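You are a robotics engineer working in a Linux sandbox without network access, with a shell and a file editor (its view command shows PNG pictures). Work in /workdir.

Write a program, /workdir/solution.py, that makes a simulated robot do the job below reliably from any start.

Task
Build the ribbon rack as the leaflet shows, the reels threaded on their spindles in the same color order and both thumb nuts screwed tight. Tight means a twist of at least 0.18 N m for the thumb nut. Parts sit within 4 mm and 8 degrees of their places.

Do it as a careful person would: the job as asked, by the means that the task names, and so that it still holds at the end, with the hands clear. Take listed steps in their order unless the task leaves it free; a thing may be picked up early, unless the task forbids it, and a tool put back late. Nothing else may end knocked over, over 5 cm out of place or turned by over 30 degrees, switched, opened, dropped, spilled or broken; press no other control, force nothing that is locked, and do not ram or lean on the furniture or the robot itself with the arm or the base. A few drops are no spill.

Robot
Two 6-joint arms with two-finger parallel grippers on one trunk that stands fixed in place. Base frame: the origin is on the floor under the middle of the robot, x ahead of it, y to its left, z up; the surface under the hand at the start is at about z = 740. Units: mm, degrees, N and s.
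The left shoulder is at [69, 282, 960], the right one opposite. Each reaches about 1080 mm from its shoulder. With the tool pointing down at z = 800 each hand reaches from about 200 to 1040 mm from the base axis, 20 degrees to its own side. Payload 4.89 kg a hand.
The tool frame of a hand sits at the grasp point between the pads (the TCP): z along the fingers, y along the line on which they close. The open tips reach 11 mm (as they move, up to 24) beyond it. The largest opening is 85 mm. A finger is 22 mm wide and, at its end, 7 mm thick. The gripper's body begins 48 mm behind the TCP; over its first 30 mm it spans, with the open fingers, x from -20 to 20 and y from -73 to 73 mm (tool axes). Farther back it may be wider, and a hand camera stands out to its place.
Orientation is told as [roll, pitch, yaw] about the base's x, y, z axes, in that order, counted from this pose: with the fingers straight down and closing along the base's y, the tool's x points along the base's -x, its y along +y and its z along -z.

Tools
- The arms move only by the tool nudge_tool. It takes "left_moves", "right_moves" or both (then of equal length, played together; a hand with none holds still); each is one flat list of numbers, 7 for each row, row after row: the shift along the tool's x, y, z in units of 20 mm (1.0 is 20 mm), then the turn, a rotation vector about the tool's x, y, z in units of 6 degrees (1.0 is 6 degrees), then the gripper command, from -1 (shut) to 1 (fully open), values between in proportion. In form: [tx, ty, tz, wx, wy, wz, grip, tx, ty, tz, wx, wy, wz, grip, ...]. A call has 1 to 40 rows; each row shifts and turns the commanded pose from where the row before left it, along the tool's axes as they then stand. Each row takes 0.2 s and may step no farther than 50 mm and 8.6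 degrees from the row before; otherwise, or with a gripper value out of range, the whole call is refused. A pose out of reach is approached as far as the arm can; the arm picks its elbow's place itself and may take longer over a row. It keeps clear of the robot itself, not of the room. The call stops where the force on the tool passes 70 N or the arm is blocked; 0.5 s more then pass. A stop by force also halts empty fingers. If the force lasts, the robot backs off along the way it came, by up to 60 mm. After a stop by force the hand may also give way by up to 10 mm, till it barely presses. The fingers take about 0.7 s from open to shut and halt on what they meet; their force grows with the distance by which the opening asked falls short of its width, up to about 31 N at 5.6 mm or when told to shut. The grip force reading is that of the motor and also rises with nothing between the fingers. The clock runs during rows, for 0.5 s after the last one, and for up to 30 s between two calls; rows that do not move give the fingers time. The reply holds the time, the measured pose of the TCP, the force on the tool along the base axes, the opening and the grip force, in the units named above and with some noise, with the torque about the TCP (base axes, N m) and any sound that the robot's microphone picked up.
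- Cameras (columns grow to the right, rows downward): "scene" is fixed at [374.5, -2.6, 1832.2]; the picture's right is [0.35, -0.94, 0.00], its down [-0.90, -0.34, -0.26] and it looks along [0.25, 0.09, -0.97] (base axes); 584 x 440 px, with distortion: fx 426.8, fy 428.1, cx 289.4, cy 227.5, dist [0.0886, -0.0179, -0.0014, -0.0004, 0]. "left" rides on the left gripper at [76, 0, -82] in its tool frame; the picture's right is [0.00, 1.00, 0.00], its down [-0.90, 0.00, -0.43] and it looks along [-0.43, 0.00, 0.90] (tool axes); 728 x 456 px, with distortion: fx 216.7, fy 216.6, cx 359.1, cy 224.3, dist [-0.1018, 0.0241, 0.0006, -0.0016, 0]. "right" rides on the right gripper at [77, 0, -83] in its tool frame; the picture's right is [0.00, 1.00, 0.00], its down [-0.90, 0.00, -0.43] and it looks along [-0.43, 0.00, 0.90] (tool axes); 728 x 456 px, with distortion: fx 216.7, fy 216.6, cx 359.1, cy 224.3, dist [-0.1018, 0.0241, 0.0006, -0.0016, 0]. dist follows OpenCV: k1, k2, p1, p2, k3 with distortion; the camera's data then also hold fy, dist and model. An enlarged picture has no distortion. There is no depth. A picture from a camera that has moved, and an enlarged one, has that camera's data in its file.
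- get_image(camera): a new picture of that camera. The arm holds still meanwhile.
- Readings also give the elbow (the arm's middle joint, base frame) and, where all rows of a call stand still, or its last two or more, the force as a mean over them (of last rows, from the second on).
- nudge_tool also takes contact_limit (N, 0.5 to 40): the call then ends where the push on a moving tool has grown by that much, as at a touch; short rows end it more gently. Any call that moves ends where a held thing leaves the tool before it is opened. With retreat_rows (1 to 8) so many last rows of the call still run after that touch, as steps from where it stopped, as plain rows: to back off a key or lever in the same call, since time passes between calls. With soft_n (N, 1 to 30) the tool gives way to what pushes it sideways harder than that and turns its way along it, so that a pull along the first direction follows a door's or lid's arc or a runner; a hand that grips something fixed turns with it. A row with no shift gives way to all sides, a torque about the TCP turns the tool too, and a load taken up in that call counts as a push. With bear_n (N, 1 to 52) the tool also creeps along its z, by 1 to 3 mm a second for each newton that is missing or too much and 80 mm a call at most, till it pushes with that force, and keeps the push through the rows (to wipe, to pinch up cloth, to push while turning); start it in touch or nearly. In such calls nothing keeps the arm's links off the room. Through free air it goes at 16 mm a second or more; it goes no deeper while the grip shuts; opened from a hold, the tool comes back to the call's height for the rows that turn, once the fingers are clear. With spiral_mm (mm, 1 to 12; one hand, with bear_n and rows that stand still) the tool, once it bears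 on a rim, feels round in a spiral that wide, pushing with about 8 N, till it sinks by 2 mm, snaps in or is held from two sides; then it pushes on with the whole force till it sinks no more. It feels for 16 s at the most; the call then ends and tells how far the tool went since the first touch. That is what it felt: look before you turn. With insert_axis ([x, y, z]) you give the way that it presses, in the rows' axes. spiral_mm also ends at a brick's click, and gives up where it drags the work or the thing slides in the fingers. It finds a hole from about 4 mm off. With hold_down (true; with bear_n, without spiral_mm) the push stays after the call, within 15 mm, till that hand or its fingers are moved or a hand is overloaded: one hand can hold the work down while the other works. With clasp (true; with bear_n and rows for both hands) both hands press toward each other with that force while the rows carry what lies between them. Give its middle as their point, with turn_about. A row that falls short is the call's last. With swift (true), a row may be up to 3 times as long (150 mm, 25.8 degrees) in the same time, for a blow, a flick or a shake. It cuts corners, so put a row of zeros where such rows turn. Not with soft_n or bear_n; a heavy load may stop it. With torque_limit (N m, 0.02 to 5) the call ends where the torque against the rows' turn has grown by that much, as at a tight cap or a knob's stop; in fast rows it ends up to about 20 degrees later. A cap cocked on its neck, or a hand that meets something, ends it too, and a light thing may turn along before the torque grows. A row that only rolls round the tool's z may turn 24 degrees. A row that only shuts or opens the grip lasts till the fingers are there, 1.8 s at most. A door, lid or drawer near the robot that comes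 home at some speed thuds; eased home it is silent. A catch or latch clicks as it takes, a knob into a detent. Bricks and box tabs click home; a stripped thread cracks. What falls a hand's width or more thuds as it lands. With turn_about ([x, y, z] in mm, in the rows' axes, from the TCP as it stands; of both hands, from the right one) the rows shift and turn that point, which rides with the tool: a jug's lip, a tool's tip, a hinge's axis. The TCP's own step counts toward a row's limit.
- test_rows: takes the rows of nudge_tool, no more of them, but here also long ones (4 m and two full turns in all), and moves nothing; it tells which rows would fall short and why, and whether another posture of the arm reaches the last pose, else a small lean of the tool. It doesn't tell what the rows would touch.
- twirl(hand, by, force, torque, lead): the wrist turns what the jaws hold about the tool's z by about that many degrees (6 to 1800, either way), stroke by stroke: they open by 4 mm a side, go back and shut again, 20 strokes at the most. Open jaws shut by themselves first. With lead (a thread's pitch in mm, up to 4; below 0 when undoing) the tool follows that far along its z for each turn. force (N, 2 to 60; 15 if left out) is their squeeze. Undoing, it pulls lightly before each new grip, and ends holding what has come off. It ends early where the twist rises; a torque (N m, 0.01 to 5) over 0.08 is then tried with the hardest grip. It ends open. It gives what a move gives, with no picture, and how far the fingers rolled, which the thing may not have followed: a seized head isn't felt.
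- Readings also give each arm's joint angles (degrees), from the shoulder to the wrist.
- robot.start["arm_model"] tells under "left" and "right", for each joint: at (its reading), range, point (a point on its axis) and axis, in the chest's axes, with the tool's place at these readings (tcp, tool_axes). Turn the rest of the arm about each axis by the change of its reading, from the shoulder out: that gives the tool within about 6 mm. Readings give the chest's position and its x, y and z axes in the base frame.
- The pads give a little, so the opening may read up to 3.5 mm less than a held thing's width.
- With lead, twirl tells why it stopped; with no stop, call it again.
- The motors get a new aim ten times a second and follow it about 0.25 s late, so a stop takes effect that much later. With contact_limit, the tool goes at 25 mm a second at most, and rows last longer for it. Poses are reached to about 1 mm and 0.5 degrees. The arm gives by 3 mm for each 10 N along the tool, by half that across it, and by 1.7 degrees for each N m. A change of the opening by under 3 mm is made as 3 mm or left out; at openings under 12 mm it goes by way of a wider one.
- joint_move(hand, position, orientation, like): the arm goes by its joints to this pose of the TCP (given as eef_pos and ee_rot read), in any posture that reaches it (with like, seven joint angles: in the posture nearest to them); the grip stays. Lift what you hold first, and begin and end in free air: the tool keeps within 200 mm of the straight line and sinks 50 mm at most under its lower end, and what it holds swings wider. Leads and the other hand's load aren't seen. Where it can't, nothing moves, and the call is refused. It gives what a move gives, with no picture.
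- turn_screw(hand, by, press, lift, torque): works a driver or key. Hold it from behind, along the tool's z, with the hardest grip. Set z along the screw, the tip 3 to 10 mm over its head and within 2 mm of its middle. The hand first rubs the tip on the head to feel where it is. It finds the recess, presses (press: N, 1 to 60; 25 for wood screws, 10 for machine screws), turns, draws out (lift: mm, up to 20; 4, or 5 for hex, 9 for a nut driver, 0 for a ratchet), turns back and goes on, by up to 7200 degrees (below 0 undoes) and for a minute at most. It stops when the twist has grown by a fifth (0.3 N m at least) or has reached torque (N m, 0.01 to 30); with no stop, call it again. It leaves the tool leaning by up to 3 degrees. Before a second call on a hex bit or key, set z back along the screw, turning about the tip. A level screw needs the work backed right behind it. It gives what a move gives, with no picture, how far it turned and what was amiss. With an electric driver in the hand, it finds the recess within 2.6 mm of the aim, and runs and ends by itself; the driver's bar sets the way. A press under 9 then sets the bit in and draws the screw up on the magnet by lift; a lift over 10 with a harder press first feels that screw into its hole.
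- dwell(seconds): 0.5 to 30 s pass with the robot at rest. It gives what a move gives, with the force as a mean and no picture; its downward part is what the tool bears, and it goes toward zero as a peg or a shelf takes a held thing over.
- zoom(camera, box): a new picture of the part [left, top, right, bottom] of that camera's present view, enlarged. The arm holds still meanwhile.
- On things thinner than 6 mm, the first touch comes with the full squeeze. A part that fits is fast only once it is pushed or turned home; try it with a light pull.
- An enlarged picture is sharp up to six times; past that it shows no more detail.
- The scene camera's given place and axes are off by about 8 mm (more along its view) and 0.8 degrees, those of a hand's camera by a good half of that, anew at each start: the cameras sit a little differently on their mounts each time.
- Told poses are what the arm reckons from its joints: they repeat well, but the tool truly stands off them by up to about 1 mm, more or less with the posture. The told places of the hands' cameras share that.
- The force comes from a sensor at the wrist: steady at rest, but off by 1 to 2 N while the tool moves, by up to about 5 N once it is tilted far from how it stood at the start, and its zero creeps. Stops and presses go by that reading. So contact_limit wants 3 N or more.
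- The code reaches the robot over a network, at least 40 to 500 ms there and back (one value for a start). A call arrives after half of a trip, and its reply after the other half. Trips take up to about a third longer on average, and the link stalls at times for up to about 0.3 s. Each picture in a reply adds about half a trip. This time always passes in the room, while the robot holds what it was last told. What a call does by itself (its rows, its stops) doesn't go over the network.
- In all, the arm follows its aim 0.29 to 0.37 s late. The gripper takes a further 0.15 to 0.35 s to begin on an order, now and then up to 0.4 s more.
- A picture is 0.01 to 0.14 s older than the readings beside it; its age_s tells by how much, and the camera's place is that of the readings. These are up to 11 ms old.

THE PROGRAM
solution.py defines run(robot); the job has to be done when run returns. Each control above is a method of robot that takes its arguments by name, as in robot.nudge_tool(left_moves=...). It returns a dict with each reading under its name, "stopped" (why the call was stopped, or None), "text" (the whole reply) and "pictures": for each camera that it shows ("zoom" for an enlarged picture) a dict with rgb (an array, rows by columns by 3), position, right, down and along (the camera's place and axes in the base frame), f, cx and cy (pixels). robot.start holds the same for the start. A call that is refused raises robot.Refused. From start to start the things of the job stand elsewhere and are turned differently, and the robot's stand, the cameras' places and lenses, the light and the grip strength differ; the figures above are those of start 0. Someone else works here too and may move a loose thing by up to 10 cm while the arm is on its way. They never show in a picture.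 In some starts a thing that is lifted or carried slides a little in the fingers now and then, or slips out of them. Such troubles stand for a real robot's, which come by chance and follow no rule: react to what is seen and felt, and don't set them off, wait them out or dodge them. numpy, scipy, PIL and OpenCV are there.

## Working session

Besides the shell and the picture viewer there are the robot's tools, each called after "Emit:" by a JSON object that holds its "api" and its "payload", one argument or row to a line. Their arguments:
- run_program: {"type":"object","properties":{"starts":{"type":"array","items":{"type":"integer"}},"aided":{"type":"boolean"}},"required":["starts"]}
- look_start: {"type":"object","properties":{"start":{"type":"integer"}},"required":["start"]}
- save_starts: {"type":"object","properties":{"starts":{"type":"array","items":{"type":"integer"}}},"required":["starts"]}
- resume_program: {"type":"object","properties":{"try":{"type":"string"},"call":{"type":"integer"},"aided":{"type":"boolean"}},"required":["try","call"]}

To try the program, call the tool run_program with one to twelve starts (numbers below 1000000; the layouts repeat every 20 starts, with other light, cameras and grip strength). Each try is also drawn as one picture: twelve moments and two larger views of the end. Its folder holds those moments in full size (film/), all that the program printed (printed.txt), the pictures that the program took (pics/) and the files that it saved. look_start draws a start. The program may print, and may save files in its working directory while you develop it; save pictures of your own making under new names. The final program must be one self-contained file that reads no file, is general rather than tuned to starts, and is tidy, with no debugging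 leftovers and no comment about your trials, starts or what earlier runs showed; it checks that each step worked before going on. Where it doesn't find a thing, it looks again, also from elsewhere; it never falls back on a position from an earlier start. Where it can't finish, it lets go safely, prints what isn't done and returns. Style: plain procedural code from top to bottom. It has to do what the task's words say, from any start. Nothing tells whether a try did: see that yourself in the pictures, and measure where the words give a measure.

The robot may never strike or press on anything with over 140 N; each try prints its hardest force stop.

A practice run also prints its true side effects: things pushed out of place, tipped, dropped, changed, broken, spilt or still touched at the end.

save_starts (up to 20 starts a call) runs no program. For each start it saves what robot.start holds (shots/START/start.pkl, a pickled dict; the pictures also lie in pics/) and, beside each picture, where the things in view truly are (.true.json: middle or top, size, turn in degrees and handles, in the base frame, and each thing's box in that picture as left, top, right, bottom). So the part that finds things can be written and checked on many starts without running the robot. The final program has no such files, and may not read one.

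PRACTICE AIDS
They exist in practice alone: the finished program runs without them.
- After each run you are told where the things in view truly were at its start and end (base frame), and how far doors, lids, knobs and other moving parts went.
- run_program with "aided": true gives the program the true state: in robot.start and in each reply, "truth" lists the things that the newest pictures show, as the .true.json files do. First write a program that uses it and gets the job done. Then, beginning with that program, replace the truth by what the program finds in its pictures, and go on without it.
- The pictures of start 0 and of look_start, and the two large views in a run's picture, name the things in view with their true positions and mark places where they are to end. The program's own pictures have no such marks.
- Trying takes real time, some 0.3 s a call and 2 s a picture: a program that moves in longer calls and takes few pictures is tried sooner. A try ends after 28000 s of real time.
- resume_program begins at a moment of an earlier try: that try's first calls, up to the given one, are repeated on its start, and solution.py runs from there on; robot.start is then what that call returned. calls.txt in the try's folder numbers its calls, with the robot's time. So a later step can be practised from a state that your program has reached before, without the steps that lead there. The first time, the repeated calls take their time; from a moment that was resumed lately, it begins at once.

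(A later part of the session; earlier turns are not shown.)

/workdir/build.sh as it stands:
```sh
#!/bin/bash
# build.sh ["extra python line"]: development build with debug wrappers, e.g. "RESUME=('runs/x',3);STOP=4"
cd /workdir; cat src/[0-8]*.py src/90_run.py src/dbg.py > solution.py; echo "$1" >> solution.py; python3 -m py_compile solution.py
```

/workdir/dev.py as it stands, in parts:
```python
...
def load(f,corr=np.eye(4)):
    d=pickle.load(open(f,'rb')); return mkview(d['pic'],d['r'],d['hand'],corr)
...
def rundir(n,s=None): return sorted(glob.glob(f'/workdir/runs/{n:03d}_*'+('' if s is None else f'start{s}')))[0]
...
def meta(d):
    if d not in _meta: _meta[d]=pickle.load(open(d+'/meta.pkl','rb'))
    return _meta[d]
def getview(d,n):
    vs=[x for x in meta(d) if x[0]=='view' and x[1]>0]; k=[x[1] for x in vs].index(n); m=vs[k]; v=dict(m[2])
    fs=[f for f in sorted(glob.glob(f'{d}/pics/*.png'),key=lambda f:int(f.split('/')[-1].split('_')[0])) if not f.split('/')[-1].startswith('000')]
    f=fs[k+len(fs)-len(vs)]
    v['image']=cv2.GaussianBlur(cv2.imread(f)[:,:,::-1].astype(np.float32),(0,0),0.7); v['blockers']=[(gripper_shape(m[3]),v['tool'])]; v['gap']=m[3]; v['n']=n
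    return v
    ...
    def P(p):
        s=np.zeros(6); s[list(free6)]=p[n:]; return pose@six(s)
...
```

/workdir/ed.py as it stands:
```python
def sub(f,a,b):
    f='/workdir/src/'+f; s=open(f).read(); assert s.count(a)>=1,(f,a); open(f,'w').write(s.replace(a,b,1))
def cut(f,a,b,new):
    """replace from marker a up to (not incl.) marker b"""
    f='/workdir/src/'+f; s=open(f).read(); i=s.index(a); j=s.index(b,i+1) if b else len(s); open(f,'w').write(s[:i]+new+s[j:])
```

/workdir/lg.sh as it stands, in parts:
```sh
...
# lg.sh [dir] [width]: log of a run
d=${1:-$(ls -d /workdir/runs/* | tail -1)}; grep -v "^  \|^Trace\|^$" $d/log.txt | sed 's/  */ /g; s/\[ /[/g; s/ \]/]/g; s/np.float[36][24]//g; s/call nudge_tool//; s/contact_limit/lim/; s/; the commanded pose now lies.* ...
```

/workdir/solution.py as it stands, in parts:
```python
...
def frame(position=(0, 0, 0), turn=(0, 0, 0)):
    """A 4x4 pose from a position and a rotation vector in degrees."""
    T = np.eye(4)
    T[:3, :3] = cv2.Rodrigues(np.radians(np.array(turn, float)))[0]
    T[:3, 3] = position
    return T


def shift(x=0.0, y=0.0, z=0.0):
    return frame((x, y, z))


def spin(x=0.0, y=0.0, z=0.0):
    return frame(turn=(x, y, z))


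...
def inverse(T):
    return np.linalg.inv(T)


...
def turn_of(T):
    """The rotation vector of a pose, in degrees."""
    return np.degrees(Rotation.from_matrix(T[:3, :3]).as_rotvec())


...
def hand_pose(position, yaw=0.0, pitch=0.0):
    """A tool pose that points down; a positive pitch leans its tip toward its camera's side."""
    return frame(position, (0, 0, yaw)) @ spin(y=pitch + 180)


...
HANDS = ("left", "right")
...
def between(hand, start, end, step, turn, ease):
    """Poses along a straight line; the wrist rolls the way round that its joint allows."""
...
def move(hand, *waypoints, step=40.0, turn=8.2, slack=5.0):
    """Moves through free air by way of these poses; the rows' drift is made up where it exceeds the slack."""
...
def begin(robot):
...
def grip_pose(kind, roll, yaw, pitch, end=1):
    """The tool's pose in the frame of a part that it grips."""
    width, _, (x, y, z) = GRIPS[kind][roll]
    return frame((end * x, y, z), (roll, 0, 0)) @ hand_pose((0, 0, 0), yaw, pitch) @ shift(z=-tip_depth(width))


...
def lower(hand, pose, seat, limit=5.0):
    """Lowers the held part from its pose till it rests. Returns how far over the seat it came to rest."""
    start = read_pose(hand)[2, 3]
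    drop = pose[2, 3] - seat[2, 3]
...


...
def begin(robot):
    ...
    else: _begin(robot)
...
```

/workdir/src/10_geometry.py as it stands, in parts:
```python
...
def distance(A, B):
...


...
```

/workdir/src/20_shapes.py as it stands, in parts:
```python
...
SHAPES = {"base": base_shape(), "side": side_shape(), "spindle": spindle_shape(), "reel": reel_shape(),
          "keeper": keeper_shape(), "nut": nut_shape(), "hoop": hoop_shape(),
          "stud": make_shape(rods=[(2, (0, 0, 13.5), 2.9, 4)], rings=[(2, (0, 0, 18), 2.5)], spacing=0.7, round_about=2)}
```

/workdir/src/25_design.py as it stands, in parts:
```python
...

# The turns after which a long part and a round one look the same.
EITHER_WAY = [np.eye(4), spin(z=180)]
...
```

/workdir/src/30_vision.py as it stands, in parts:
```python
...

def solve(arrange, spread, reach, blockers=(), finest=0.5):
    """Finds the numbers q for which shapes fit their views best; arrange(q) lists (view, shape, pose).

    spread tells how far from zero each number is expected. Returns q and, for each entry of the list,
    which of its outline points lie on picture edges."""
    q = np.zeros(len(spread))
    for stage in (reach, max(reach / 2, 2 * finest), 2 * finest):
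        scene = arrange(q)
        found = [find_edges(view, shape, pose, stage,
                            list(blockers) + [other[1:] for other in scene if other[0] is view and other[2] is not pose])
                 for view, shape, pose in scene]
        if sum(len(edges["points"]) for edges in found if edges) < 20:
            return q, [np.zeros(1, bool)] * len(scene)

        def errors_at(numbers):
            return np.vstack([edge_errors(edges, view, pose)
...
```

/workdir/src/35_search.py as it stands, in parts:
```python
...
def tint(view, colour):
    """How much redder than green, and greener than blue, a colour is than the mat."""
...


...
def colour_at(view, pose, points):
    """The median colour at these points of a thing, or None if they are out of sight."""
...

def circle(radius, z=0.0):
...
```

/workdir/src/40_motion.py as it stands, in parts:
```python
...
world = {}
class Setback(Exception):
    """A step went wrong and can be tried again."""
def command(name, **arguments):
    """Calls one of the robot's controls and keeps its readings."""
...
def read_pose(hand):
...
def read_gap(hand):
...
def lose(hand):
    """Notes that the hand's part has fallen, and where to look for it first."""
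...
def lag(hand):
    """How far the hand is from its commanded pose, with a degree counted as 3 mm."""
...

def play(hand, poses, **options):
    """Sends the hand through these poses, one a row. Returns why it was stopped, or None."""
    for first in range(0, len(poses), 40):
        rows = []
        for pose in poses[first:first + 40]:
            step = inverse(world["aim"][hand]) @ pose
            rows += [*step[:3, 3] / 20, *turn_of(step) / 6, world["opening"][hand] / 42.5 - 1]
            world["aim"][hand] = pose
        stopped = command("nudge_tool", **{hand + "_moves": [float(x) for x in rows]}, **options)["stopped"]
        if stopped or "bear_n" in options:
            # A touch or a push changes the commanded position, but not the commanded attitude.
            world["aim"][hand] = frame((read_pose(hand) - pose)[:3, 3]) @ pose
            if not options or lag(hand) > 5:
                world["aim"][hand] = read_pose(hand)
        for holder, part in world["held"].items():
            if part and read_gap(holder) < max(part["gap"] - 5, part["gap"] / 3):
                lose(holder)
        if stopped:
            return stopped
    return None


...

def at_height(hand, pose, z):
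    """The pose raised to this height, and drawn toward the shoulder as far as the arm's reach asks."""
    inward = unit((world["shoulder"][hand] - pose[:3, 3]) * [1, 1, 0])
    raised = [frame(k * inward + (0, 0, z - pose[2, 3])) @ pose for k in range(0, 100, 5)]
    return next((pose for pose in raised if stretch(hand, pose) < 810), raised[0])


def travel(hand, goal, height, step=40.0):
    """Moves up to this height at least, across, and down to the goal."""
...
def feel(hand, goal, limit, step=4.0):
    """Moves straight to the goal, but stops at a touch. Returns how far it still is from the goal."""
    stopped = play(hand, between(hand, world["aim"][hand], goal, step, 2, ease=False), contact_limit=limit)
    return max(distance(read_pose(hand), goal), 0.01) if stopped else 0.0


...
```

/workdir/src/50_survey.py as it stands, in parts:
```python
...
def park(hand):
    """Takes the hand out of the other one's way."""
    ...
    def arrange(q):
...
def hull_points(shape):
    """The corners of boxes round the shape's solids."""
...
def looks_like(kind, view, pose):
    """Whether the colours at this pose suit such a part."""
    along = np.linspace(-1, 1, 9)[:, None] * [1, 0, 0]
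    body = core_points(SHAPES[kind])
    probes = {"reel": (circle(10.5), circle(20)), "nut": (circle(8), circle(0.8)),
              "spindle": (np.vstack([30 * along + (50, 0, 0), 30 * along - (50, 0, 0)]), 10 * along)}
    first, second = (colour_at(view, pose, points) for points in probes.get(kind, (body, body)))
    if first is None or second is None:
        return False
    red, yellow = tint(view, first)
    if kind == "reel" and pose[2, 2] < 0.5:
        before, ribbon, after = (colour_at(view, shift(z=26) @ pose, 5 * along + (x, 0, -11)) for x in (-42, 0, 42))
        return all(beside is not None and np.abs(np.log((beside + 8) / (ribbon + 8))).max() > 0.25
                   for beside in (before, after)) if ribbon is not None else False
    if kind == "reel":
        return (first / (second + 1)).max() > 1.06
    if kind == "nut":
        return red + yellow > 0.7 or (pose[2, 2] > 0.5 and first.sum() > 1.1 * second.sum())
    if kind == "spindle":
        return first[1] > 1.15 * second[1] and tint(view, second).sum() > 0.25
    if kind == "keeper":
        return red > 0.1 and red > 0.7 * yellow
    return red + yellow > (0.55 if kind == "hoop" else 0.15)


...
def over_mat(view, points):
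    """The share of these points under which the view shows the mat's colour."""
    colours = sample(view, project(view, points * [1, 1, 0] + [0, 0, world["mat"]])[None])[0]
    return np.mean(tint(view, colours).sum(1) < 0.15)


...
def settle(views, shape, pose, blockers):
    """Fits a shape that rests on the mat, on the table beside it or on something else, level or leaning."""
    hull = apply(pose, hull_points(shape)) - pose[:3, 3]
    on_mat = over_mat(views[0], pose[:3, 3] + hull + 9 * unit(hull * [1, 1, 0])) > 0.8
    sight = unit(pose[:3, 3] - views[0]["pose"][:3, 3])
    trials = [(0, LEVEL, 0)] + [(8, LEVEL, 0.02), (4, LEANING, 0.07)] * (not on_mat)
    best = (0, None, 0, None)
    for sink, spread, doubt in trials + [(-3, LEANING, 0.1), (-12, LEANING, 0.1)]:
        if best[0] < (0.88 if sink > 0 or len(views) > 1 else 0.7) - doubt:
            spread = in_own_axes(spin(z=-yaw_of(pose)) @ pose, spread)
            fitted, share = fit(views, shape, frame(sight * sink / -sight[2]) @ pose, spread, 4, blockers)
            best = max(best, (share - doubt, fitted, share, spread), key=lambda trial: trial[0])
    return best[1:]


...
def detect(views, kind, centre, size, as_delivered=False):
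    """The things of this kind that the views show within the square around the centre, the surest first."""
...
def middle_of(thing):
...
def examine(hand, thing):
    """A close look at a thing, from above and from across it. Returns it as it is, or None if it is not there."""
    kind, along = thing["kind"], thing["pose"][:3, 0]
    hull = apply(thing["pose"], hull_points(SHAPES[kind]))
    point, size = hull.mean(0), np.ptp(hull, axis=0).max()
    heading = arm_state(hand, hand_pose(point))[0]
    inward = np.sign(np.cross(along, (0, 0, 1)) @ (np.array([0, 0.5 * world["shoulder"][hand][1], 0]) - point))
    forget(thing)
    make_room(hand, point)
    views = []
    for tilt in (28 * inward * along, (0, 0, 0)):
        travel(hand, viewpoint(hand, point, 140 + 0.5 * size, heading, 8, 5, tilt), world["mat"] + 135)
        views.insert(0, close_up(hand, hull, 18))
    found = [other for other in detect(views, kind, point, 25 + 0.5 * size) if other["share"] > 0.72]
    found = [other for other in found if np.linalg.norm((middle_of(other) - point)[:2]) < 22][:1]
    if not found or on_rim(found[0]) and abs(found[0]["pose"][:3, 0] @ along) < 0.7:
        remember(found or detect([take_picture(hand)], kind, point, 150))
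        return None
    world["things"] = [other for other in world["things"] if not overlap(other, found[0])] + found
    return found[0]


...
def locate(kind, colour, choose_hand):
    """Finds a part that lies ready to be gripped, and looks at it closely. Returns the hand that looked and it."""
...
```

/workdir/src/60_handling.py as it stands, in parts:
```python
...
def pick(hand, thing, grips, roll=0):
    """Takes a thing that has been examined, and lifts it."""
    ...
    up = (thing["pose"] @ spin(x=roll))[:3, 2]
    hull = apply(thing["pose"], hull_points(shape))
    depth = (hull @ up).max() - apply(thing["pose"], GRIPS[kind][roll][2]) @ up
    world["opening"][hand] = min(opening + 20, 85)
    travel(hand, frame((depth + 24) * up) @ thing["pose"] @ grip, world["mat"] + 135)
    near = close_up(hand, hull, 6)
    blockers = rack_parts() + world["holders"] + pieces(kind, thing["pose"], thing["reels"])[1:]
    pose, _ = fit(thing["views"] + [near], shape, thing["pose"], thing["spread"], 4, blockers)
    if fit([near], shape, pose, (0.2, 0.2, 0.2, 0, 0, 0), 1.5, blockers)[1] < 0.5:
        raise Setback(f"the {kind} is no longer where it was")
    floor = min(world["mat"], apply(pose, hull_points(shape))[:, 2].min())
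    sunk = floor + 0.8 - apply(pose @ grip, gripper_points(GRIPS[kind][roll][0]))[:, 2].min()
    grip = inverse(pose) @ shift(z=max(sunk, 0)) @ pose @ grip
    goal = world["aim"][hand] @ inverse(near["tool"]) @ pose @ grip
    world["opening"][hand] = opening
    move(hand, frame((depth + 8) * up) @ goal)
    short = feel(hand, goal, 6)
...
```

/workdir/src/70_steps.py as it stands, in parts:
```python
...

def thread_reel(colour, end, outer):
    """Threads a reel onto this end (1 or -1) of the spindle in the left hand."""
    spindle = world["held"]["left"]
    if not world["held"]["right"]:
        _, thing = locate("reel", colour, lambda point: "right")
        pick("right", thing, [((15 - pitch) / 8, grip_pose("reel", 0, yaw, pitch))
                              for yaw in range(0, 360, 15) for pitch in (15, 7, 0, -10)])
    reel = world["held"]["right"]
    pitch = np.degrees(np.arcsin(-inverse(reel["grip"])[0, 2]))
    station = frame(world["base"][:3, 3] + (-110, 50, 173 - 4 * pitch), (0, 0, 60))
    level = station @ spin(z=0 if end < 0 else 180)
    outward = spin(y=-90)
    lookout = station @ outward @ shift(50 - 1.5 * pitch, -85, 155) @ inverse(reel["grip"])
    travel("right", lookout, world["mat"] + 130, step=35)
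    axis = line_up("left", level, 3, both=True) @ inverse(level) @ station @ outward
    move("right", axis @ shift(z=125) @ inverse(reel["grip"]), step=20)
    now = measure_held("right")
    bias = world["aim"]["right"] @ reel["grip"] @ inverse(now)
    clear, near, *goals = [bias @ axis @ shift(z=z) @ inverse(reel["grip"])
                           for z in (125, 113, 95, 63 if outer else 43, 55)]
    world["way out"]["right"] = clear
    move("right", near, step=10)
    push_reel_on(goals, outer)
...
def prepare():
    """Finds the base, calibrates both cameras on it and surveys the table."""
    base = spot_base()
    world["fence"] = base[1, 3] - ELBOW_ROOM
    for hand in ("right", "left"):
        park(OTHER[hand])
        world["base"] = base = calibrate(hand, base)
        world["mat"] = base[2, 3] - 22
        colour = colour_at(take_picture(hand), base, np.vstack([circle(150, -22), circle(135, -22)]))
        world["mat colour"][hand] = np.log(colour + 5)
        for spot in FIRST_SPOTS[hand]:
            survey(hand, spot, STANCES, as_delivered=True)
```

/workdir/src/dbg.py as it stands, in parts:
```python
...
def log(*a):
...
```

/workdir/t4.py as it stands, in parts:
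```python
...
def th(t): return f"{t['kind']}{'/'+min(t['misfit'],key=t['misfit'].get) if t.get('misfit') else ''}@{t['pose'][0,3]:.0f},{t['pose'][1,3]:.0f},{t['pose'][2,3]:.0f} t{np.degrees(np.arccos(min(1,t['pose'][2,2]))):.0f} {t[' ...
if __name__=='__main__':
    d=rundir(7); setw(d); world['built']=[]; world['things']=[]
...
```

```bash
cd /workdir && ls runs | tail -12 && cat > e1.py <<'E'
from ed import *
# colour check tolerant of clipped pictures; mat colour from the front half
sub('50_survey.py','''    red, yellow = tint(view, first)
    if kind == "reel" and pose''','''    if kind not in ("reel", "nut") and second.max() > 248:
        return True
    red, yellow = tint(view, first)
    if kind == "reel" and pose''')
sub('50_survey.py','"""Whether the colours at this pose suit such a part."""','"""Whether the colours at this pose suit such a part, or are too washed out to tell."""')
sub('50_survey.py','tint(view, colours).sum(1) < 0.15','tint(view, colours).sum(1) < 0.25')
sub('50_survey.py','* (not on_mat)','* (not on_mat or len(views) > 1)')
sub('70_steps.py','np.vstack([circle(150, -22), circle(135, -22)]))','np.vstack([circle(r, -22)[8:29] for r in (125, 137, 150)]))')
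sub('30_vision.py','def solve(arrange, spread, reach, blockers=(), finest=0.5):','def solve(arrange, spread, reach, blockers=()):')
sub('30_vision.py','''    q = np.zeros(len(spread))
    for stage''','''    q = np.zeros(len(spread))
    finest = FINEST if len({id(view) for view, _, _ in arrange(q)}) > 1 else 0.5
    for stage''')
sub('30_vision.py','def solve(','FINEST = 0.75\n\n\ndef solve(')
sub('60_handling.py','(0.2, 0.2, 0.2, 0, 0, 0), 1.5, blockers)','(0.7, 0.7, 0.3, 0, 0, 0), 2, blockers)')
E
python3 e1.py; cat > t11.py <<'E'
import re,sys,dev
from dev import *
from t4 import th
from multiprocessing import Pool
def jobs(d):
    out=[]; k=0
    vs=[m for m in meta(d) if m[0]=='view' and m[1]>0]; ns=[m[1] for m in vs]
    for l in open(d+'/log.txt'):
        m=re.match(r'\[(\d+) .*=== step (\d+)',l)
        if m: k=int(m[2])
        m=re.match(r'\[(\d+) \S+ examine \w+ (\w+)\S*@(-?\d+),(-?\d+),(-?\d+).*-> (.*)',l)
        if m:
            i=ns.index(int(m[1]))
            if vs[i][2]['f']<230: i-=1
            out.append((d,k,ns[i],ns[i-1],m[2],[float(x) for x in m.groups()[2:5]],m[6][:4]))
    return out
def go(j):
    d,k,a,b,kind,p,res=j
    world.clear(); world.update(pickle.load(open(d+f'/ck{k}.pkl','rb')))
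    for h,n in (('right',14),('left',36)):
        n=[m[1] for m in meta(d) if m[0]=='view' and m[1]>0 and m[2]['f']<230 and m[2]['hand']==h][0]
        world['mat colour'][h]=np.log(5+colour_at(getview(d,n),world['base'],np.vstack([circle(r,-22)[8:29] for r in (125,137,150)])))
    views=[getview(d,a),getview(d,b)]; p=np.array(p); size=np.ptp(hull_points(SHAPES[kind]),axis=0).max(); r=[]
    for F in (0.5,0.75,1.0):
        dev.FINEST=F
        f=detect(views,kind,p,25+0.5*size); f=[x for x in f if np.linalg.norm((middle_of(x)-p)[:2])<22]
        g=[x for x in f[1:] if distance(x['pose'],f[0]['pose'])>3]
        r.append(f"{f[0]['share']:.2f} z{f[0]['pose'][2,3]:.1f} t{np.degrees(np.arccos(min(1,f[0]['pose'][2,2]))):.0f} ({max([x['share'] for x in g],default=0):.2f})" if f else '-')
    return f"{d[-2:]} {a} {kind} {p.astype(int)} {res} | "+' | '.join(r)
if __name__=='__main__':
    J=jobs(rundir(28,40))+jobs(rundir(28,41))[:7]+jobs(rundir(28,44))+jobs(rundir(27))
    with Pool(4) as P:
        for r in P.imap(go,J): print(r)
E
nproc; time python3 t11.py
```

```text
018_start3
019_start3
020_start3
021_start3
022_start3
023_start3
024_start3
025_start23
027_start43
028_start40
028_start41
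028_start44
2
40 44 side [776 206 821] ('si | 0.83 z820.4 t0 (0.00) | 0.89 z820.4 t0 (0.00) | 0.93 z820.4 t0 (0.00)
40 72 side [775 266 821] ('si | 0.86 z820.3 t0 (0.00) | 0.90 z820.4 t0 (0.00) | 0.92 z820.5 t0 (0.50)
40 106 spindle [767 437 760] ('sp | 0.76 z766.0 t0 (0.00) | 0.88 z765.8 t0 (0.00) | 0.90 z765.8 t0 (0.00)
40 117 reel [ 786 -325  769] ('re | 1.10 z770.1 t0 (0.00) | 1.11 z770.1 t0 (0.00) | 1.11 z770.2 t0 (0.00)
40 141 reel [ 634 -246  769] ('re | 1.10 z769.9 t0 (0.00) | 1.10 z770.0 t0 (0.00) | 1.12 z770.1 t0 (0.00)
40 167 reel [ 700 -129  769] ('re | 1.10 z770.5 t0 (0.00) | 1.11 z770.5 t0 (0.00) | 1.12 z770.5 t0 (0.00)
40 194 reel [ 621 -355  769] ('re | 1.09 z770.1 t0 (0.00) | 1.11 z770.1 t0 (0.00) | 1.12 z770.1 t0 (0.00)
40 239 spindle [766 387 766] ('sp | 0.70 z765.7 t0 (0.00) | 0.83 z765.6 t0 (0.00) | 0.88 z765.6 t0 (0.00)
40 248 spindle [766 386 766] None | 0.66 z764.6 t1 (0.00) | 0.84 z765.2 t0 (0.00) | 0.88 z765.2 t0 (0.00)
40 253 spindle [766 386 766] None | 0.71 z765.4 t0 (0.00) | 0.83 z765.4 t0 (0.00) | 0.88 z765.5 t0 (0.00)
40 258 spindle [766 386 766] None | 0.70 z765.2 t1 (0.00) | 0.83 z765.6 t0 (0.00) | 0.88 z765.6 t0 (0.00)
40 270 spindle [766  79 780] None | - | - | -
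40 299 spindle [529 223 760] None | - | - | -
40 312 spindle [766 386 766] ('sp | 0.73 z765.8 t0 (0.00) | 0.86 z765.7 t0 (0.00) | 0.88 z765.6 t0 (0.00)
40 323 reel [ 599 -129  769] ('re | 1.10 z770.1 t0 (0.00) | 1.11 z770.1 t0 (0.00) | 1.12 z770.2 t0 (0.00)
40 350 reel [ 769 -230  769] ('re | 1.11 z770.1 t0 (0.00) | 1.11 z770.2 t0 (0.00) | 1.12 z770.2 t0 (0.00)
40 381 reel [544 -47 769] ('re | 1.10 z770.0 t0 (0.00) | 1.11 z770.0 t0 (0.00) | 1.12 z770.1 t0 (0.00)
40 409 reel [ 816 -105  769] ('re | 1.07 z770.4 t0 (0.00) | 1.09 z770.5 t0 (0.00) | 1.11 z770.5 t0 (0.00)
40 452 keeper [731 344 764] ('ke | 0.91 z764.2 t0 (0.64) | 0.96 z764.2 t0 (0.67) | 0.96 z764.2 t0 (0.70)
40 484 keeper [627 465 756] ('ke | 0.93 z760.5 t6 (0.64) | 0.97 z760.5 t6 (0.67) | 0.98 z760.5 t6 (0.67)
40 523 nut [554 226 763] ('nu | 0.97 z761.8 t0 (0.00) | 1.00 z762.0 t0 (0.00) | 1.00 z762.1 t0 (0.00)
40 560 nut [557 227 777] None | - | - | -
40 565 nut [538 333 765] ('nu | 0.99 z762.7 t0 (0.00) | 1.00 z762.7 t0 (0.00) | 1.00 z762.6 t0 (0.00)
40 601 hoop [585 230 791] ('ho | 0.87 z798.7 t0 (0.00) | 0.93 z798.8 t0 (0.00) | 0.94 z798.7 t0 (0.00)
41 44 side [720 165 821] None | 0.81 z821.2 t0 (0.00) | 0.90 z821.0 t0 (0.00) | 0.87 z820.9 t0 (0.00)
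41 49 side [718 106 821] None | 0.83 z820.8 t0 (0.00) | 0.95 z820.7 t0 (0.00) | 0.92 z820.7 t0 (0.00)
41 54 side [720 168 821] None | 0.82 z821.0 t0 (0.00) | 0.88 z820.9 t0 (0.00) | 0.87 z820.8 t0 (0.00)
41 66 side [723 168 818] None | 0.84 z821.2 t0 (0.00) | 0.86 z821.1 t0 (0.00) | 0.88 z821.0 t0 (0.00)
41 73 side [718 106 821] None | 0.85 z820.9 t0 (0.00) | 0.92 z820.7 t0 (0.00) | 0.92 z820.7 t0 (0.00)
41 87 side [720 109 821] None | 0.85 z820.9 t0 (0.00) | 0.91 z820.8 t0 (0.00) | 0.91 z820.8 t0 (0.00)
41 98 side [ 447 -468  755] None | - | - | -
44 45 side [625  54 819] ('si | 0.88 z819.6 t0 (0.00) | 0.91 z819.7 t0 (0.00) | 0.92 z819.8 t0 (0.00)
44 74 side [625 114 820] ('si | 0.93 z820.2 t0 (0.00) | 0.95 z820.1 t0 (0.00) | 0.95 z820.1 t0 (0.00)
44 103 spindle [614 235 765] ('sp | 0.83 z765.2 t0 (0.00) | 0.87 z765.2 t0 (0.00) | 0.90 z765.2 t0 (0.00)
44 114 reel [ 659 -523  770] ('re | 1.09 z770.2 t0 (0.00) | 1.10 z770.2 t0 (0.00) | 1.11 z770.1 t0 (0.00)
43 49 side [824 116 819] ('si | 0.88 z819.6 t1 (0.00) | 0.91 z819.5 t1 (0.00) | 0.94 z819.5 t0 (0.00)
43 74 side [824  56 819] ('si | 0.78 z819.9 t0 (0.00) | 0.90 z819.8 t0 (0.00) | 0.93 z819.7 t0 (0.00)
43 98 spindle [816 287 759] ('sp | 0.81 z765.0 t0 (0.00) | 0.88 z765.2 t0 (0.00) | 0.90 z764.9 t0 (0.00)
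43 109 reel [ 669 -522  770] ('re | 1.10 z769.9 t0 (0.00) | 1.11 z769.9 t0 (0.00) | 1.12 z769.8 t0 (0.00)
43 133 reel [ 571 -406  768] ('re | 1.07 z767.1 t12 (0.00) | 1.10 z767.1 t12 (0.00) | 1.11 z767.0 t12 (0.00)
43 159 reel [ 746 -243  770] ('re | 1.09 z769.6 t0 (0.00) | 1.11 z769.6 t0 (0.00) | 1.12 z769.6 t0 (0.00)
43 186 reel [ 799 -540  772] ('re | 1.04 z767.3 t13 (0.00) | 1.08 z767.3 t13 (0.00) | 1.11 z767.2 t13 (0.00)
43 227 spindle [814 237 764] ('sp | 0.84 z765.0 t0 (0.00) | 0.89 z765.1 t0 (0.00) | 0.91 z765.0 t0 (0.00)
43 239 reel [615 -70 769] ('re | 1.09 z770.0 t0 (0.00) | 1.11 z769.9 t0 (0.00) | 1.12 z769.9 t0 (0.00)
43 263 reel [ 968 -364  770] ('re | 1.06 z761.9 t0 (0.00) | 1.07 z761.8 t0 (0.00) | 1.10 z761.8 t0 (0.00)
43 291 reel [ 749 -371  770] ('re | 1.10 z770.0 t0 (0.00) | 1.11 z770.0 t0 (0.00) | 1.12 z769.9 t0 (0.00)
43 319 reel [ 868 -257  781] ('re | 1.07 z770.1 t0 (0.00) | 1.07 z770.0 t0 (0.00) | 1.10 z769.9 t0 (0.00)
43 374 keeper [719  95 763] ('ke | 1.00 z763.2 t0 (0.68) | 0.99 z763.2 t0 (0.68) | 0.99 z763.1 t0 (0.68)
43 405 keeper [580 234 760] ('ke | 0.98 z748.0 t90 (0.00) | 0.99 z747.9 t90 (0.00) | 0.99 z747.8 t90 (0.00)
43 448 nut [ 649 -305  771] ('nu | 0.94 z761.6 t0 (0.00) | 0.97 z761.5 t0 (0.00) | 1.00 z761.4 t0 (0.00)
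43 484 nut [ 658 -215  776] ('nu | 0.95 z761.6 t0 (0.00) | 1.00 z761.6 t0 (0.00) | 1.00 z761.5 t0 (0.00)
43 520 hoop [631  91 790] ('ho | 0.87 z797.2 t0 (0.00) | 0.94 z797.3 t0 (0.00) | 0.94 z797.4 t0 (0.00)
real	1m28.971s
user	2m50.645s
sys	0m0.737s
```

```bash
cd /workdir && cat > e1.py <<'E'
from ed import *
sub('30_vision.py','FINEST = 0.75\n\n\n','')
sub('30_vision.py','finest = FINEST if','finest = 0.75 if')
sub('30_vision.py','''    spread tells how far from zero each number is expected. Returns q and, for each entry of the list,
    which of its outline points lie on picture edges."""''','''    spread tells how far from zero each number is expected. Returns q and, for each entry of the list,
    which of its outline points lie on picture edges; several views may disagree a little."""''')
cut('50_survey.py','    found = [other for other in detect(views, kind, point, 25','    if not found or on_rim','''    sightings = (other for order in (views, views[::-1]) for other in detect(order, kind, point, 25 + 0.5 * size))
    found = next(([other] for other in sightings
                  if other["share"] > 0.75 and np.linalg.norm((middle_of(other) - point)[:2]) < 22), [])
''')
E
python3 e1.py; grep -n -B2 -A6 "LAG" runs/028_start44/log.txt | cut -c1-420 | sed -n 1,200p | grep -n -A3 -B3 "body" | head -14
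cat src/[0-8]*.py > solution.py; cat >> solution.py <<'E'
def run(robot):
    begin(robot); world.update({"held":{h:None for h in HANDS},"mat":748.0})
    park("left"); move("right",hand_pose((600,-300,900)))
    for pitch in (15,0):
      for bx in (585,635,685,735,785):
        line=[]
        for yaw in (60,70,80,90):
          r=''
          for by in (-100,-50,0,50):
            grip=inverse(grip_pose("reel",0,0,pitch))
            station=frame(np.array([bx,by,770])+(-110,50,173-4*pitch),(0,0,yaw)); out=spin(y=-90)
            look=station@out@shift(50-1.5*pitch,-85,155)@inverse(grip)
            way=[look]+[station@out@shift(z=z)@inverse(grip) for z in (125,43,125)]+[look,hand_pose(look[:3,3]+(0,-60,0))]
            poses=[world["aim"]["right"]]
            for w in way: poses+=between("right",poses[-1],w,150,20,False)
            rows=[]
            for a,b in zip(poses,poses[1:]):
                s=inverse(a)@b; rows+=[*s[:3,3]/20,*turn_of(s)/6,1.0]
            t=robot.test_rows(right_moves=[float(x) for x in rows])["text"]
            if (bx,yaw,by,pitch) in((585,60,-100,15),(735,60,0,15)): print(t[:300])
            r+='x' if 'short' in t and 'none' not in t.lower() and 'no row' not in t.lower() else '.'
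          line.append(f'{yaw}:{r}')
        print(pitch,bx,*line)
E
```

```text
1-45-[124 257s] line_up left err [-0.02  1.31  0.11] [-0.29 -0.14 -0.21]
2:46-[125 259s]   call nudge_tool right {} [461.2, -218.4, 912.0] F [2.5, 0.3, -1.2] M [0.1, 0.04, 0.38] gap 56.1 | right hand out of reach, approached as far as the arm can: row 2 (row 2: the arm would meet the robot's body; short by 6.0 mm and 0.0 degrees)
3-47:[125 259s] LAG right 80.9 [ 411.19 -159.07  889.2    38.85  -67.69   51.03] [ 461.2  -218.4   912.     39.28  -67.88   51.03]
4-48:[126 261s] LAG right 80.9 [ 411.19 -159.07  889.2    38.85  -67.69   51.03] [ 461.2  -218.5   912.     39.26  -67.89   51.05]
5-49-[126 261s] SETBACK the right hand did not get there: it fell short
```

Emit:
{"api": "run_program", "payload": {
  "starts": [44]
}}

```text
start 44: the program ran to its end; ended at 32 s after 162 calls; force stops 0; side effects: none; picture: runs/030_start44/film.png
truly, at the start (base frame, mm): rack base middle [585.0, -100.0, 759.0], turned -90.0 degrees; slotted side middle [625.0, 55.0, 793.0], turned -90.0 degrees; keeper strip middle [419.0, 290.0, 756.0], turned -13.0 degrees; slotted side middle [625.0, 115.0, 793.0], turned -90.0 degrees; keeper strip middle [492.0, 201.0, 756.0], turned 171.0 degrees; spindle middle [615.0, 236.0, 765.0], turned 90.0 degrees; ribbon reel middle [728.0, -371.0, 757.0], turned 143.0 degrees; ribbon reel middle [428.0, -143.0, 759.0], turned 110.0 degrees; ribbon reel middle [421.0, -455.0, 759.0], turned 160.0 degrees; ribbon reel middle [640.0, -310.0, 759.0], turned 1.0 degrees; spindle middle [615.0, 286.0, 765.0], turned 90.0 degrees; ribbon reel middle [551.0, -509.0, 759.0], turned -179.0 degrees; ribbon reel middle [660.0, -523.0, 759.0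], turned -8.0 degrees; ribbon reel middle [550.0, -280.0, 759.0], turned -90.0 degrees; ribbon reel middle [556.0, -412.0, 759.0], turned -141.0 degrees; guide hoop middle [435.0, 85.0, 774.0], turned -90.0 degrees
truly, at the end (base frame, mm): rack base middle [585.0, -100.0, 759.0], turned -90.0 degrees; slotted side middle [625.0, 55.0, 793.0], turned -90.0 degrees; keeper strip middle [419.0, 290.0, 756.0], turned -13.0 degrees; slotted side middle [625.0, 115.0, 793.0], turned -90.0 degrees; keeper strip middle [492.0, 201.0, 756.0], turned 171.0 degrees; spindle middle [615.0, 236.0, 765.0], turned 90.0 degrees; ribbon reel middle [728.0, -371.0, 757.0], turned 143.0 degrees; ribbon reel middle [428.0, -143.0, 759.0], turned 110.0 degrees; ribbon reel middle [421.0, -455.0, 759.0], turned 160.0 degrees; ribbon reel middle [640.0, -310.0, 759.0], turned 1.0 degrees; spindle middle [615.0, 286.0, 765.0], turned 90.0 degrees; ribbon reel middle [551.0, -509.0, 759.0], turned -179.0 degrees; ribbon reel middle [660.0, -523.0, 759.0], turned -8.0 degrees; ribbon reel middle [550.0, -280.0, 759.0], turned -90.0 degrees; ribbon reel middle [556.0, -412.0, 759.0], turned -141.0 degrees; guide hoop middle [435.0, 85.0, 774.0], turned -90.0 degrees
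right hand would fall short: row 6, 7, 8, 9, 10, 11, 12, 13, 14 (row 6: the arm would meet the robot's body; short by 81.0 mm and 0.0 degrees; another posture of the arm reaches the last pose)
15 585 60:xx.. 70:.... 80:.... 90:....
15 635 60:.... 70:.... 80:.... 90:....
15 685 60:.... 70:.... 80:.... 90:....
every row is in reach
15 735 60:.... 70:.... 80:.... 90:....
15 785 60:.... 70:.... 80:.... 90:....
0 585 60:xxxx 70:.x.. 80:..x. 90:...x
0 635 60:xxx. 70:.x.. 80:..x. 90:...x
0 685 60:.... 70:x... 80:..x. 90:...x
0 735 60:.... 70:x... 80:.xx. 90:...x
0 785 60:.... 70:x... 80:.x.. 90:...x
```

```bash
cd /workdir && cat > e1.py <<'E'
from ed import *
cut('40_motion.py','def play(','def at_height','''def rows_for(hand, poses):
    """The rows that lead from the hand's commanded pose through these poses."""
    steps = [inverse(before) @ after for before, after in zip([world["aim"][hand], *poses], poses)]
    grip = world["opening"][hand] / 42.5 - 1
    return {hand + "_moves": [float(x) for step in steps for x in (*step[:3, 3] / 20, *turn_of(step) / 6, grip)]}


def path(hand, waypoints, step, turn, ease):
    """Poses along straight lines from the hand's commanded pose through the waypoints."""
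    return [pose for start, end in zip([world["aim"][hand], *waypoints], waypoints)
            for pose in between(hand, start, end, step, turn, ease)]


def can_follow(hand, *waypoints):
    """Whether the robot reckons that the hand could go through these poses."""
    rows = rows_for(hand, path(hand, waypoints, 150, 20, ease=False))
    return "fall short" not in command("test_rows", **rows)["text"]


def play(hand, poses, **options):
    """Sends the hand through these poses, one a row. Returns why it was stopped, or None."""
    for first in range(0, len(poses), 40):
        batch = poses[first:first + 40]
        reply = command("nudge_tool", **rows_for(hand, batch), **options)
        stopped, world["aim"][hand] = reply["stopped"], batch[-1]
        if "out of reach" in reply["text"] and lag(hand) > 5:
            stopped = "it is out of reach"
        if stopped or "bear_n" in options:
            # A touch or a push changes the commanded position, but not the commanded attitude.
            world["aim"][hand] = frame((read_pose(hand) - batch[-1])[:3, 3]) @ batch[-1]
            if not options or lag(hand) > 5:
                world["aim"][hand] = read_pose(hand)
        for holder, part in world["held"].items():
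            if part and read_gap(holder) < max(part["gap"] - 5, part["gap"] / 3):
                lose(holder)
        if stopped:
            return stopped
    return None


def move(hand, *waypoints, step=40.0, turn=8.2, slack=5.0):
    """Moves through free air by way of these poses; the rows' drift is made up where it exceeds the slack."""
    stopped = play(hand, path(hand, waypoints, step, turn, ease=True) + [waypoints[-1]])
    if not stopped and lag(hand) > slack:
        force = np.linalg.norm(command("dwell", seconds=1.0)[hand + "_ft_force"])
        short = lag(hand)
        if short > slack and force > 8:
            stopped = "it presses on something"
        elif short > slack:
            world["aim"][hand] = read_pose(hand)
            stopped = "it fell short" if short > 15 else play(hand, path(hand, waypoints[-1:], 10, 4, ease=True))
    if stopped:
        raise Setback(f"the {hand} hand did not get there: {stopped}")


''')
sub('40_motion.py','between(hand, world["aim"][hand], goal, step, 2, ease=False)','path(hand, [goal], step, 2, ease=False)')
cut('70_steps.py','def thread_reel(','    travel("right", lookout','''def threading_place(grip):
    """Where to hold the spindle for a reel in this grip, and the right hand's pose to look at it from."""
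    pitch = np.degrees(np.arcsin(-inverse(grip)[0, 2]))
    for yaw in (60, 80, 100, 45):
        station = frame(world["base"][:3, 3] + (-110, 50, 173 - 4 * pitch), (0, 0, yaw))
        poses = [station @ OUTWARD @ shift(*spot) @ inverse(grip)
                 for spot in ((50 - 1.5 * pitch, -85, 155), (0, 0, 135), (0, 0, 40))]
        if can_follow("right", *poses):
            return station, poses[0]
    raise Setback("the right hand cannot bring the reel to the spindle")


def thread_reel(colour, end, outer):
    """Threads a reel onto this end (1 or -1) of the spindle in the left hand."""
    spindle = world["held"]["left"]
    if not world["held"]["right"]:
        _, thing = locate("reel", colour, lambda point: "right")
        pick("right", thing, [((15 - pitch) / 8, grip_pose("reel", 0, yaw, pitch))
                              for yaw in range(0, 360, 15) for pitch in (15, 7, 0, -10)])
    reel = world["held"]["right"]
    station, lookout = threading_place(reel["grip"])
    level = station @ spin(z=0 if end < 0 else 180)
''')
sub('70_steps.py','@ station @ outward','@ station @ OUTWARD')
sub('25_design.py','''# The turns after''','''# The turn from a spindle's frame to that of a reel before its -x end.
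OUTWARD = spin(y=-90)

# The turns after''')
E
python3 e1.py; ./build.sh; cat > t12.py <<'E'
from dev import *
import json,os
rows=[]
for s in sorted(int(x) for x in os.listdir('shots') if x.isdigit()):
    r=pickle.load(open(f'shots/{s}/start.pkl','rb')); o=[]
    for h in ('left','right'):
        im=r['pictures'][h]['rgb'].astype(np.float32); g=im.mean(2)
        top=g[:300]
        hp=g-cv2.GaussianBlur(g,(0,0),1.0)
        noise=np.median(np.abs(hp[:300]))
        gx=np.abs(cv2.Sobel(g,-1,1,0)); gb=np.abs(cv2.Sobel(cv2.GaussianBlur(g,(0,0),1.5),-1,1,0))
        m=gb>np.percentile(gb,99.5)
        o+=[np.percentile(top,70),(im[:300].max(2)>250).mean()*100,noise,gx[m].mean()/gb[m].mean()]
    rows.append([s]+o)
R=np.array(rows)
for k,n in enumerate(['Lbright','Lclip','Lnoise','Lsharp','Rbright','Rclip','Rnoise','Rsharp'],1):
    o=np.argsort(R[:,k]); print(n,'med %.2f'%np.median(R[:,k]),'low',[(int(R[i,0]),round(R[i,k],2)) for i in o[:4]],'high',[(int(R[i,0]),round(R[i,k],2)) for i in o[-4:]])
E
python3 t12.py | sed 's/np.float64//g'; python3 - <<'E'
import cv2,numpy as np
for s in (40,41,43,44):
    import glob
    d=sorted(glob.glob(f'/workdir/runs/02[78]_start{s}'))[0]
    for h in('left','right'):
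        f=glob.glob(f'{d}/pics/000*{h}.png')
        if not f: continue
        im=cv2.imread(f[0]).astype(np.float32); g=im.mean(2)
        gx=np.abs(cv2.Sobel(g,-1,1,0)); gb=np.abs(cv2.Sobel(cv2.GaussianBlur(g,(0,0),1.5),-1,1,0)); m=gb>np.percentile(gb,99.5)
        print(s,h,round(np.percentile(g[:300],70)),round((im[:300].max(2)>250).mean()*100,1),round(gx[m].mean()/gb[m].mean(),2))
E
```

```text
Lbright med 146.50 low [(3, (106.0)), (28, (116.0)), (17, (123.0)), (37, (123.0))] high [(16, (188.33)), (0, (195.67)), (204, (199.67)), (15, (218.67))]
Lclip med 0.56 low [(1, (0.0)), (3, (0.0)), (5, (0.0)), (4, (0.0))] high [(0, (9.52)), (204, (11.11)), (36, (12.21)), (15, (27.64))]
Lnoise med 0.92 low [(31, (0.56)), (32, (0.59)), (22, (0.61)), (37, (0.62))] high [(214, (1.36)), (25, (1.42)), (218, (1.44)), (216, (1.5))]
Lsharp med 1.71 low [(6, (1.44)), (7, (1.48)), (18, (1.49)), (32, (1.5))] high [(20, (1.88)), (30, (1.93)), (207, (1.93)), (14, (1.95))]
Rbright med 126.33 low [(203, (89.67)), (12, (100.67)), (3, (103.33)), (11, (107.67))] high [(0, (157.0)), (36, (157.67)), (18, (158.0)), (15, (158.0))]
Rclip med 0.60 low [(2, (0.0)), (12, (0.0)), (206, (0.0)), (216, (0.0))] high [(15, (4.97)), (6, (5.91)), (29, (6.14)), (36, (7.93))]
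Rnoise med 0.79 low [(9, (0.44)), (206, (0.48)), (34, (0.48)), (25, (0.48))] high [(22, (1.32)), (208, (1.37)), (210, (1.38)), (2, (1.38))]
Rsharp med 1.64 low [(208, (1.43)), (13, (1.46)), (7, (1.48)), (204, (1.51))] high [(202, (1.81)), (34, (1.87)), (4, (1.88)), (0, (1.88))]
40 left 163 4.1 1.4
40 right 141 0.5 1.57
41 left 191 15.9 1.66
41 right 107 0.1 1.66
43 left 138 0.0 1.55
43 right 142 3.2 1.53
44 left 130 0.0 1.68
44 right 114 0.0 1.6
```

Emit:
{"api": "run_program", "payload": {
  "starts": [44,41,15,208],
  "aided": true
}}

```text
start 44: the program ran to its end; ended at 1432 s after 576 calls; force stops 0; side effects: none; picture: runs/031_start44/film.png
truly, at the start (base frame, mm): rack base middle [585.0, -100.0, 759.0], turned -90.0 degrees; slotted side middle [625.0, 55.0, 793.0], turned -90.0 degrees; keeper strip middle [419.0, 290.0, 756.0], turned -13.0 degrees; slotted side middle [625.0, 115.0, 793.0], turned -90.0 degrees; keeper strip middle [492.0, 201.0, 756.0], turned 171.0 degrees; spindle middle [615.0, 236.0, 765.0], turned 90.0 degrees; ribbon reel middle [728.0, -371.0, 757.0], turned 143.0 degrees; ribbon reel middle [428.0, -143.0, 759.0], turned 110.0 degrees; ribbon reel middle [421.0, -455.0, 759.0], turned 160.0 degrees; ribbon reel middle [640.0, -310.0, 759.0], turned 1.0 degrees; spindle middle [615.0, 286.0, 765.0], turned 90.0 degrees; ribbon reel middle [551.0, -509.0, 759.0], turned -179.0 degrees; ribbon reel middle [660.0, -523.0, 759.0], turned -8.0 degrees; ribbon reel middle [550.0, -280.0, 759.0], turned -90.0 degrees; ribbon reel middle [556.0, -412.0, 759.0], turned -141.0 degrees; guide hoop middle [435.0, 85.0, 774.0], turned -90.0 degrees
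truly, at the end (base frame, mm): rack base middle [585.0, -100.0, 759.0], turned -90.0 degrees; slotted side middle [599.0, -169.0, 797.0], turned -90.0 degrees; keeper strip middle [598.0, -31.0, 825.0], turned -90.0 degrees; slotted side middle [598.0, -31.0, 797.0], turned -90.0 degrees; keeper strip middle [599.0, -168.0, 825.0], turned 90.0 degrees; spindle middle [634.0, -102.0, 805.0], turned -180.0 degrees; ribbon reel middle [563.0, -53.0, 803.0], turned 0.0 degrees; ribbon reel middle [563.0, -75.0, 803.0], turned 0.0 degrees; ribbon reel middle [563.0, -125.0, 803.0], turned 0.0 degrees; ribbon reel middle [563.0, -147.0, 803.0], turned 180.0 degrees; spindle middle [563.0, -100.0, 805.0], turned 180.0 degrees; ribbon reel middle [634.0, -55.0, 803.0], turned -180.0 degrees; ribbon reel middle [634.0, -77.0, 803.0], turned 0.0 degrees; ribbon reel middle [634.0, -127.0, 803.0], turned 0.0 degrees; ribbon reel middle [634.0, -149.0, 803.0], turned 0.0 degrees; guide hoop middle [513.0, -99.0, 778.0], turned -90.0 degrees
The ribbon rack is built.

start 41: the program ran to its end; ended at 1507 s after 595 calls; force stops 0; side effects: none; picture: runs/031_start41/film.png
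truly, at the start (base frame, mm): rack base middle [676.0, -46.0, 759.0], turned -91.0 degrees; slotted side middle [719.0, 108.0, 793.0], turned -91.0 degrees; keeper strip middle [492.0, 168.0, 756.0], turned 165.0 degrees; slotted side middle [720.0, 168.0, 793.0], turned -91.0 degrees; keeper strip middle [671.0, 229.0, 756.0], turned -66.0 degrees; spindle middle [712.0, 289.0, 765.0], turned 89.0 degrees; ribbon reel middle [736.0, -317.0, 759.0], turned -91.0 degrees; ribbon reel middle [485.0, -177.0, 759.0], turned 111.0 degrees; ribbon reel middle [511.0, -403.0, 759.0], turned 57.0 degrees; ribbon reel middle [738.0, -227.0, 759.0], turned -91.0 degrees; spindle middle [713.0, 339.0, 765.0], turned 89.0 degrees; ribbon reel middle [512.0, -309.0, 759.0], turned -173.0 degrees; ribbon reel middle [785.0, -407.0, 759.0], turned 123.0 degrees; ribbon reel middle [624.0, -197.0, 759.0], turned 108.0 degrees; ribbon reel middle [608.0, -323.0, 759.0], turned -35.0 degrees; guide hoop middle [530.0, 142.0, 774.0], turned -91.0 degrees
truly, at the end (base frame, mm): rack base middle [676.0, -46.0, 759.0], turned -91.0 degrees; slotted side middle [689.0, -115.0, 797.0], turned -91.0 degrees; keeper strip middle [691.0, 23.0, 825.0], turned 89.0 degrees; slotted side middle [691.0, 23.0, 797.0], turned -90.0 degrees; keeper strip middle [689.0, -115.0, 825.0], turned -91.0 degrees; spindle middle [727.0, -46.0, 805.0], turned -1.0 degrees; ribbon reel middle [655.0, 3.0, 803.0], turned 179.0 degrees; ribbon reel middle [656.0, -19.0, 803.0], turned -1.0 degrees; ribbon reel middle [654.0, -69.0, 803.0], turned 179.0 degrees; ribbon reel middle [654.0, -91.0, 803.0], turned -1.0 degrees; spindle middle [655.0, -44.0, 805.0], turned -1.0 degrees; ribbon reel middle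 [727.0, 1.0, 803.0], turned 179.0 degrees; ribbon reel middle [728.0, -21.0, 803.0], turned -1.0 degrees; ribbon reel middle [727.0, -71.0, 803.0], turned 179.0 degrees; ribbon reel middle [726.0, -93.0, 803.0], turned -1.0 degrees; guide hoop middle [603.0, -44.0, 778.0], turned -91.0 degrees
The ribbon rack is built.

start 15: the program ran to its end; ended at 1641 s after 635 calls; force stops 0; side effects: none; picture: runs/031_start15/film.png
truly, at the start (base frame, mm): rack base middle [685.0, 50.0, 759.0], turned -90.0 degrees; slotted side middle [725.0, 205.0, 793.0], turned -90.0 degrees; keeper strip middle [586.0, 252.0, 756.0], turned -21.0 degrees; slotted side middle [725.0, 265.0, 793.0], turned -90.0 degrees; keeper strip middle [518.0, 458.0, 756.0], turned 36.0 degrees; spindle middle [715.0, 386.0, 765.0], turned 90.0 degrees; ribbon reel middle [941.0, -221.0, 751.0], turned 129.0 degrees; ribbon reel middle [519.0, -117.0, 759.0], turned 50.0 degrees; ribbon reel middle [645.0, -256.0, 759.0], turned -2.0 degrees; ribbon reel middle [750.0, -95.0, 759.0], turned -76.0 degrees; spindle middle [715.0, 436.0, 765.0], turned 90.0 degrees; ribbon reel middle [550.0, -220.0, 759.0], turned -90.0 degrees; ribbon reel middle [712.0, -353.0, 759.0], turned 140.0 degrees; ribbon reel middle [474.0, 105.0, 757.0], turned -103.0 degrees; ribbon reel middle [567.0, -310.0, 759.0], turned 71.0 degrees; guide hoop middle [535.0, 235.0, 774.0], turned -90.0 degrees
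truly, at the end (base frame, mm): rack base middle [685.0, 51.0, 759.0], turned -90.0 degrees; slotted side middle [698.0, -18.0, 797.0], turned -90.0 degrees; keeper strip middle [698.0, -18.0, 825.0], turned -90.0 degrees; slotted side middle [698.0, 120.0, 797.0], turned -90.0 degrees; keeper strip middle [698.0, 120.0, 825.0], turned 91.0 degrees; spindle middle [733.0, 51.0, 805.0], turned 180.0 degrees; ribbon reel middle [661.0, 98.0, 803.0], turned 0.0 degrees; ribbon reel middle [661.0, 76.0, 803.0], turned 0.0 degrees; ribbon reel middle [661.0, 26.0, 803.0], turned 0.0 degrees; ribbon reel middle [662.0, 4.0, 803.0], turned 0.0 degrees; spindle middle [662.0, 51.0, 805.0], turned 180.0 degrees; ribbon reel middle [733.0, 98.0, 803.0], turned 180.0 degrees; ribbon reel middle [733.0, 76.0, 803.0], turned 0.0 degrees; ribbon reel middle [733.0, 26.0, 803.0], turned 0.0 degrees; ribbon reel middle [734.0, 4.0, 803.0], turned 180.0 degrees; guide hoop middle [612.0, 51.0, 778.0], turned -90.0 degrees
The ribbon rack is built.

start 208: the program ran to its end; ended at 1320 s after 573 calls; force stops 0; side effects: none; picture: runs/031_start208/film.png
truly, at the start (base frame, mm): rack base middle [735.0, 0.0, 759.0], turned -90.0 degrees; slotted side middle [775.0, 155.0, 793.0], turned -90.0 degrees; keeper strip middle [533.0, 249.0, 752.0], turned -160.0 degrees; slotted side middle [775.0, 215.0, 793.0], turned -90.0 degrees; keeper strip middle [566.0, 422.0, 752.0], turned -44.0 degrees; spindle middle [765.0, 336.0, 765.0], turned 90.0 degrees; ribbon reel middle [808.0, -265.0, 759.0], turned -63.0 degrees; ribbon reel middle [542.0, -230.0, 759.0], turned 123.0 degrees; ribbon reel middle [632.0, -406.0, 759.0], turned 15.0 degrees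; ribbon reel middle [800.0, -180.0, 759.0], turned -90.0 degrees; spindle middle [765.0, 386.0, 765.0], turned 90.0 degrees; ribbon reel middle [567.0, -39.0, 759.0], turned -148.0 degrees; ribbon reel middle [807.0, -438.0, 757.0], turned -150.0 degrees; ribbon reel middle [700.0, -180.0, 759.0], turned -90.0 degrees; ribbon reel middle [688.0, -260.0, 759.0], turned 2.0 degrees; guide hoop middle [585.0, 185.0, 774.0], turned -90.0 degrees
truly, at the end (base frame, mm): rack base middle [735.0, 0.0, 759.0], turned -90.0 degrees; slotted side middle [749.0, -69.0, 797.0], turned -90.0 degrees; keeper strip middle [749.0, -68.0, 825.0], turned 90.0 degrees; slotted side middle [749.0, 69.0, 797.0], turned -90.0 degrees; keeper strip middle [748.0, 69.0, 825.0], turned -89.0 degrees; spindle middle [713.0, 0.0, 805.0], turned -180.0 degrees; ribbon reel middle [712.0, 47.0, 803.0], turned -180.0 degrees; ribbon reel middle [712.0, 25.0, 803.0], turned 0.0 degrees; ribbon reel middle [713.0, -25.0, 803.0], turned -180.0 degrees; ribbon reel middle [713.0, -47.0, 803.0], turned 0.0 degrees; spindle middle [785.0, 0.0, 805.0], turned -180.0 degrees; ribbon reel middle [785.0, 47.0, 803.0], turned 0.0 degrees; ribbon reel middle [785.0, 25.0, 803.0], turned 0.0 degrees; ribbon reel middle [785.0, -25.0, 803.0], turned 0.0 degrees; ribbon reel middle [785.0, -47.0, 803.0], turned 0.0 degrees; guide hoop middle [662.0, 1.0, 778.0], turned -90.0 degrees
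The ribbon rack is built.
```

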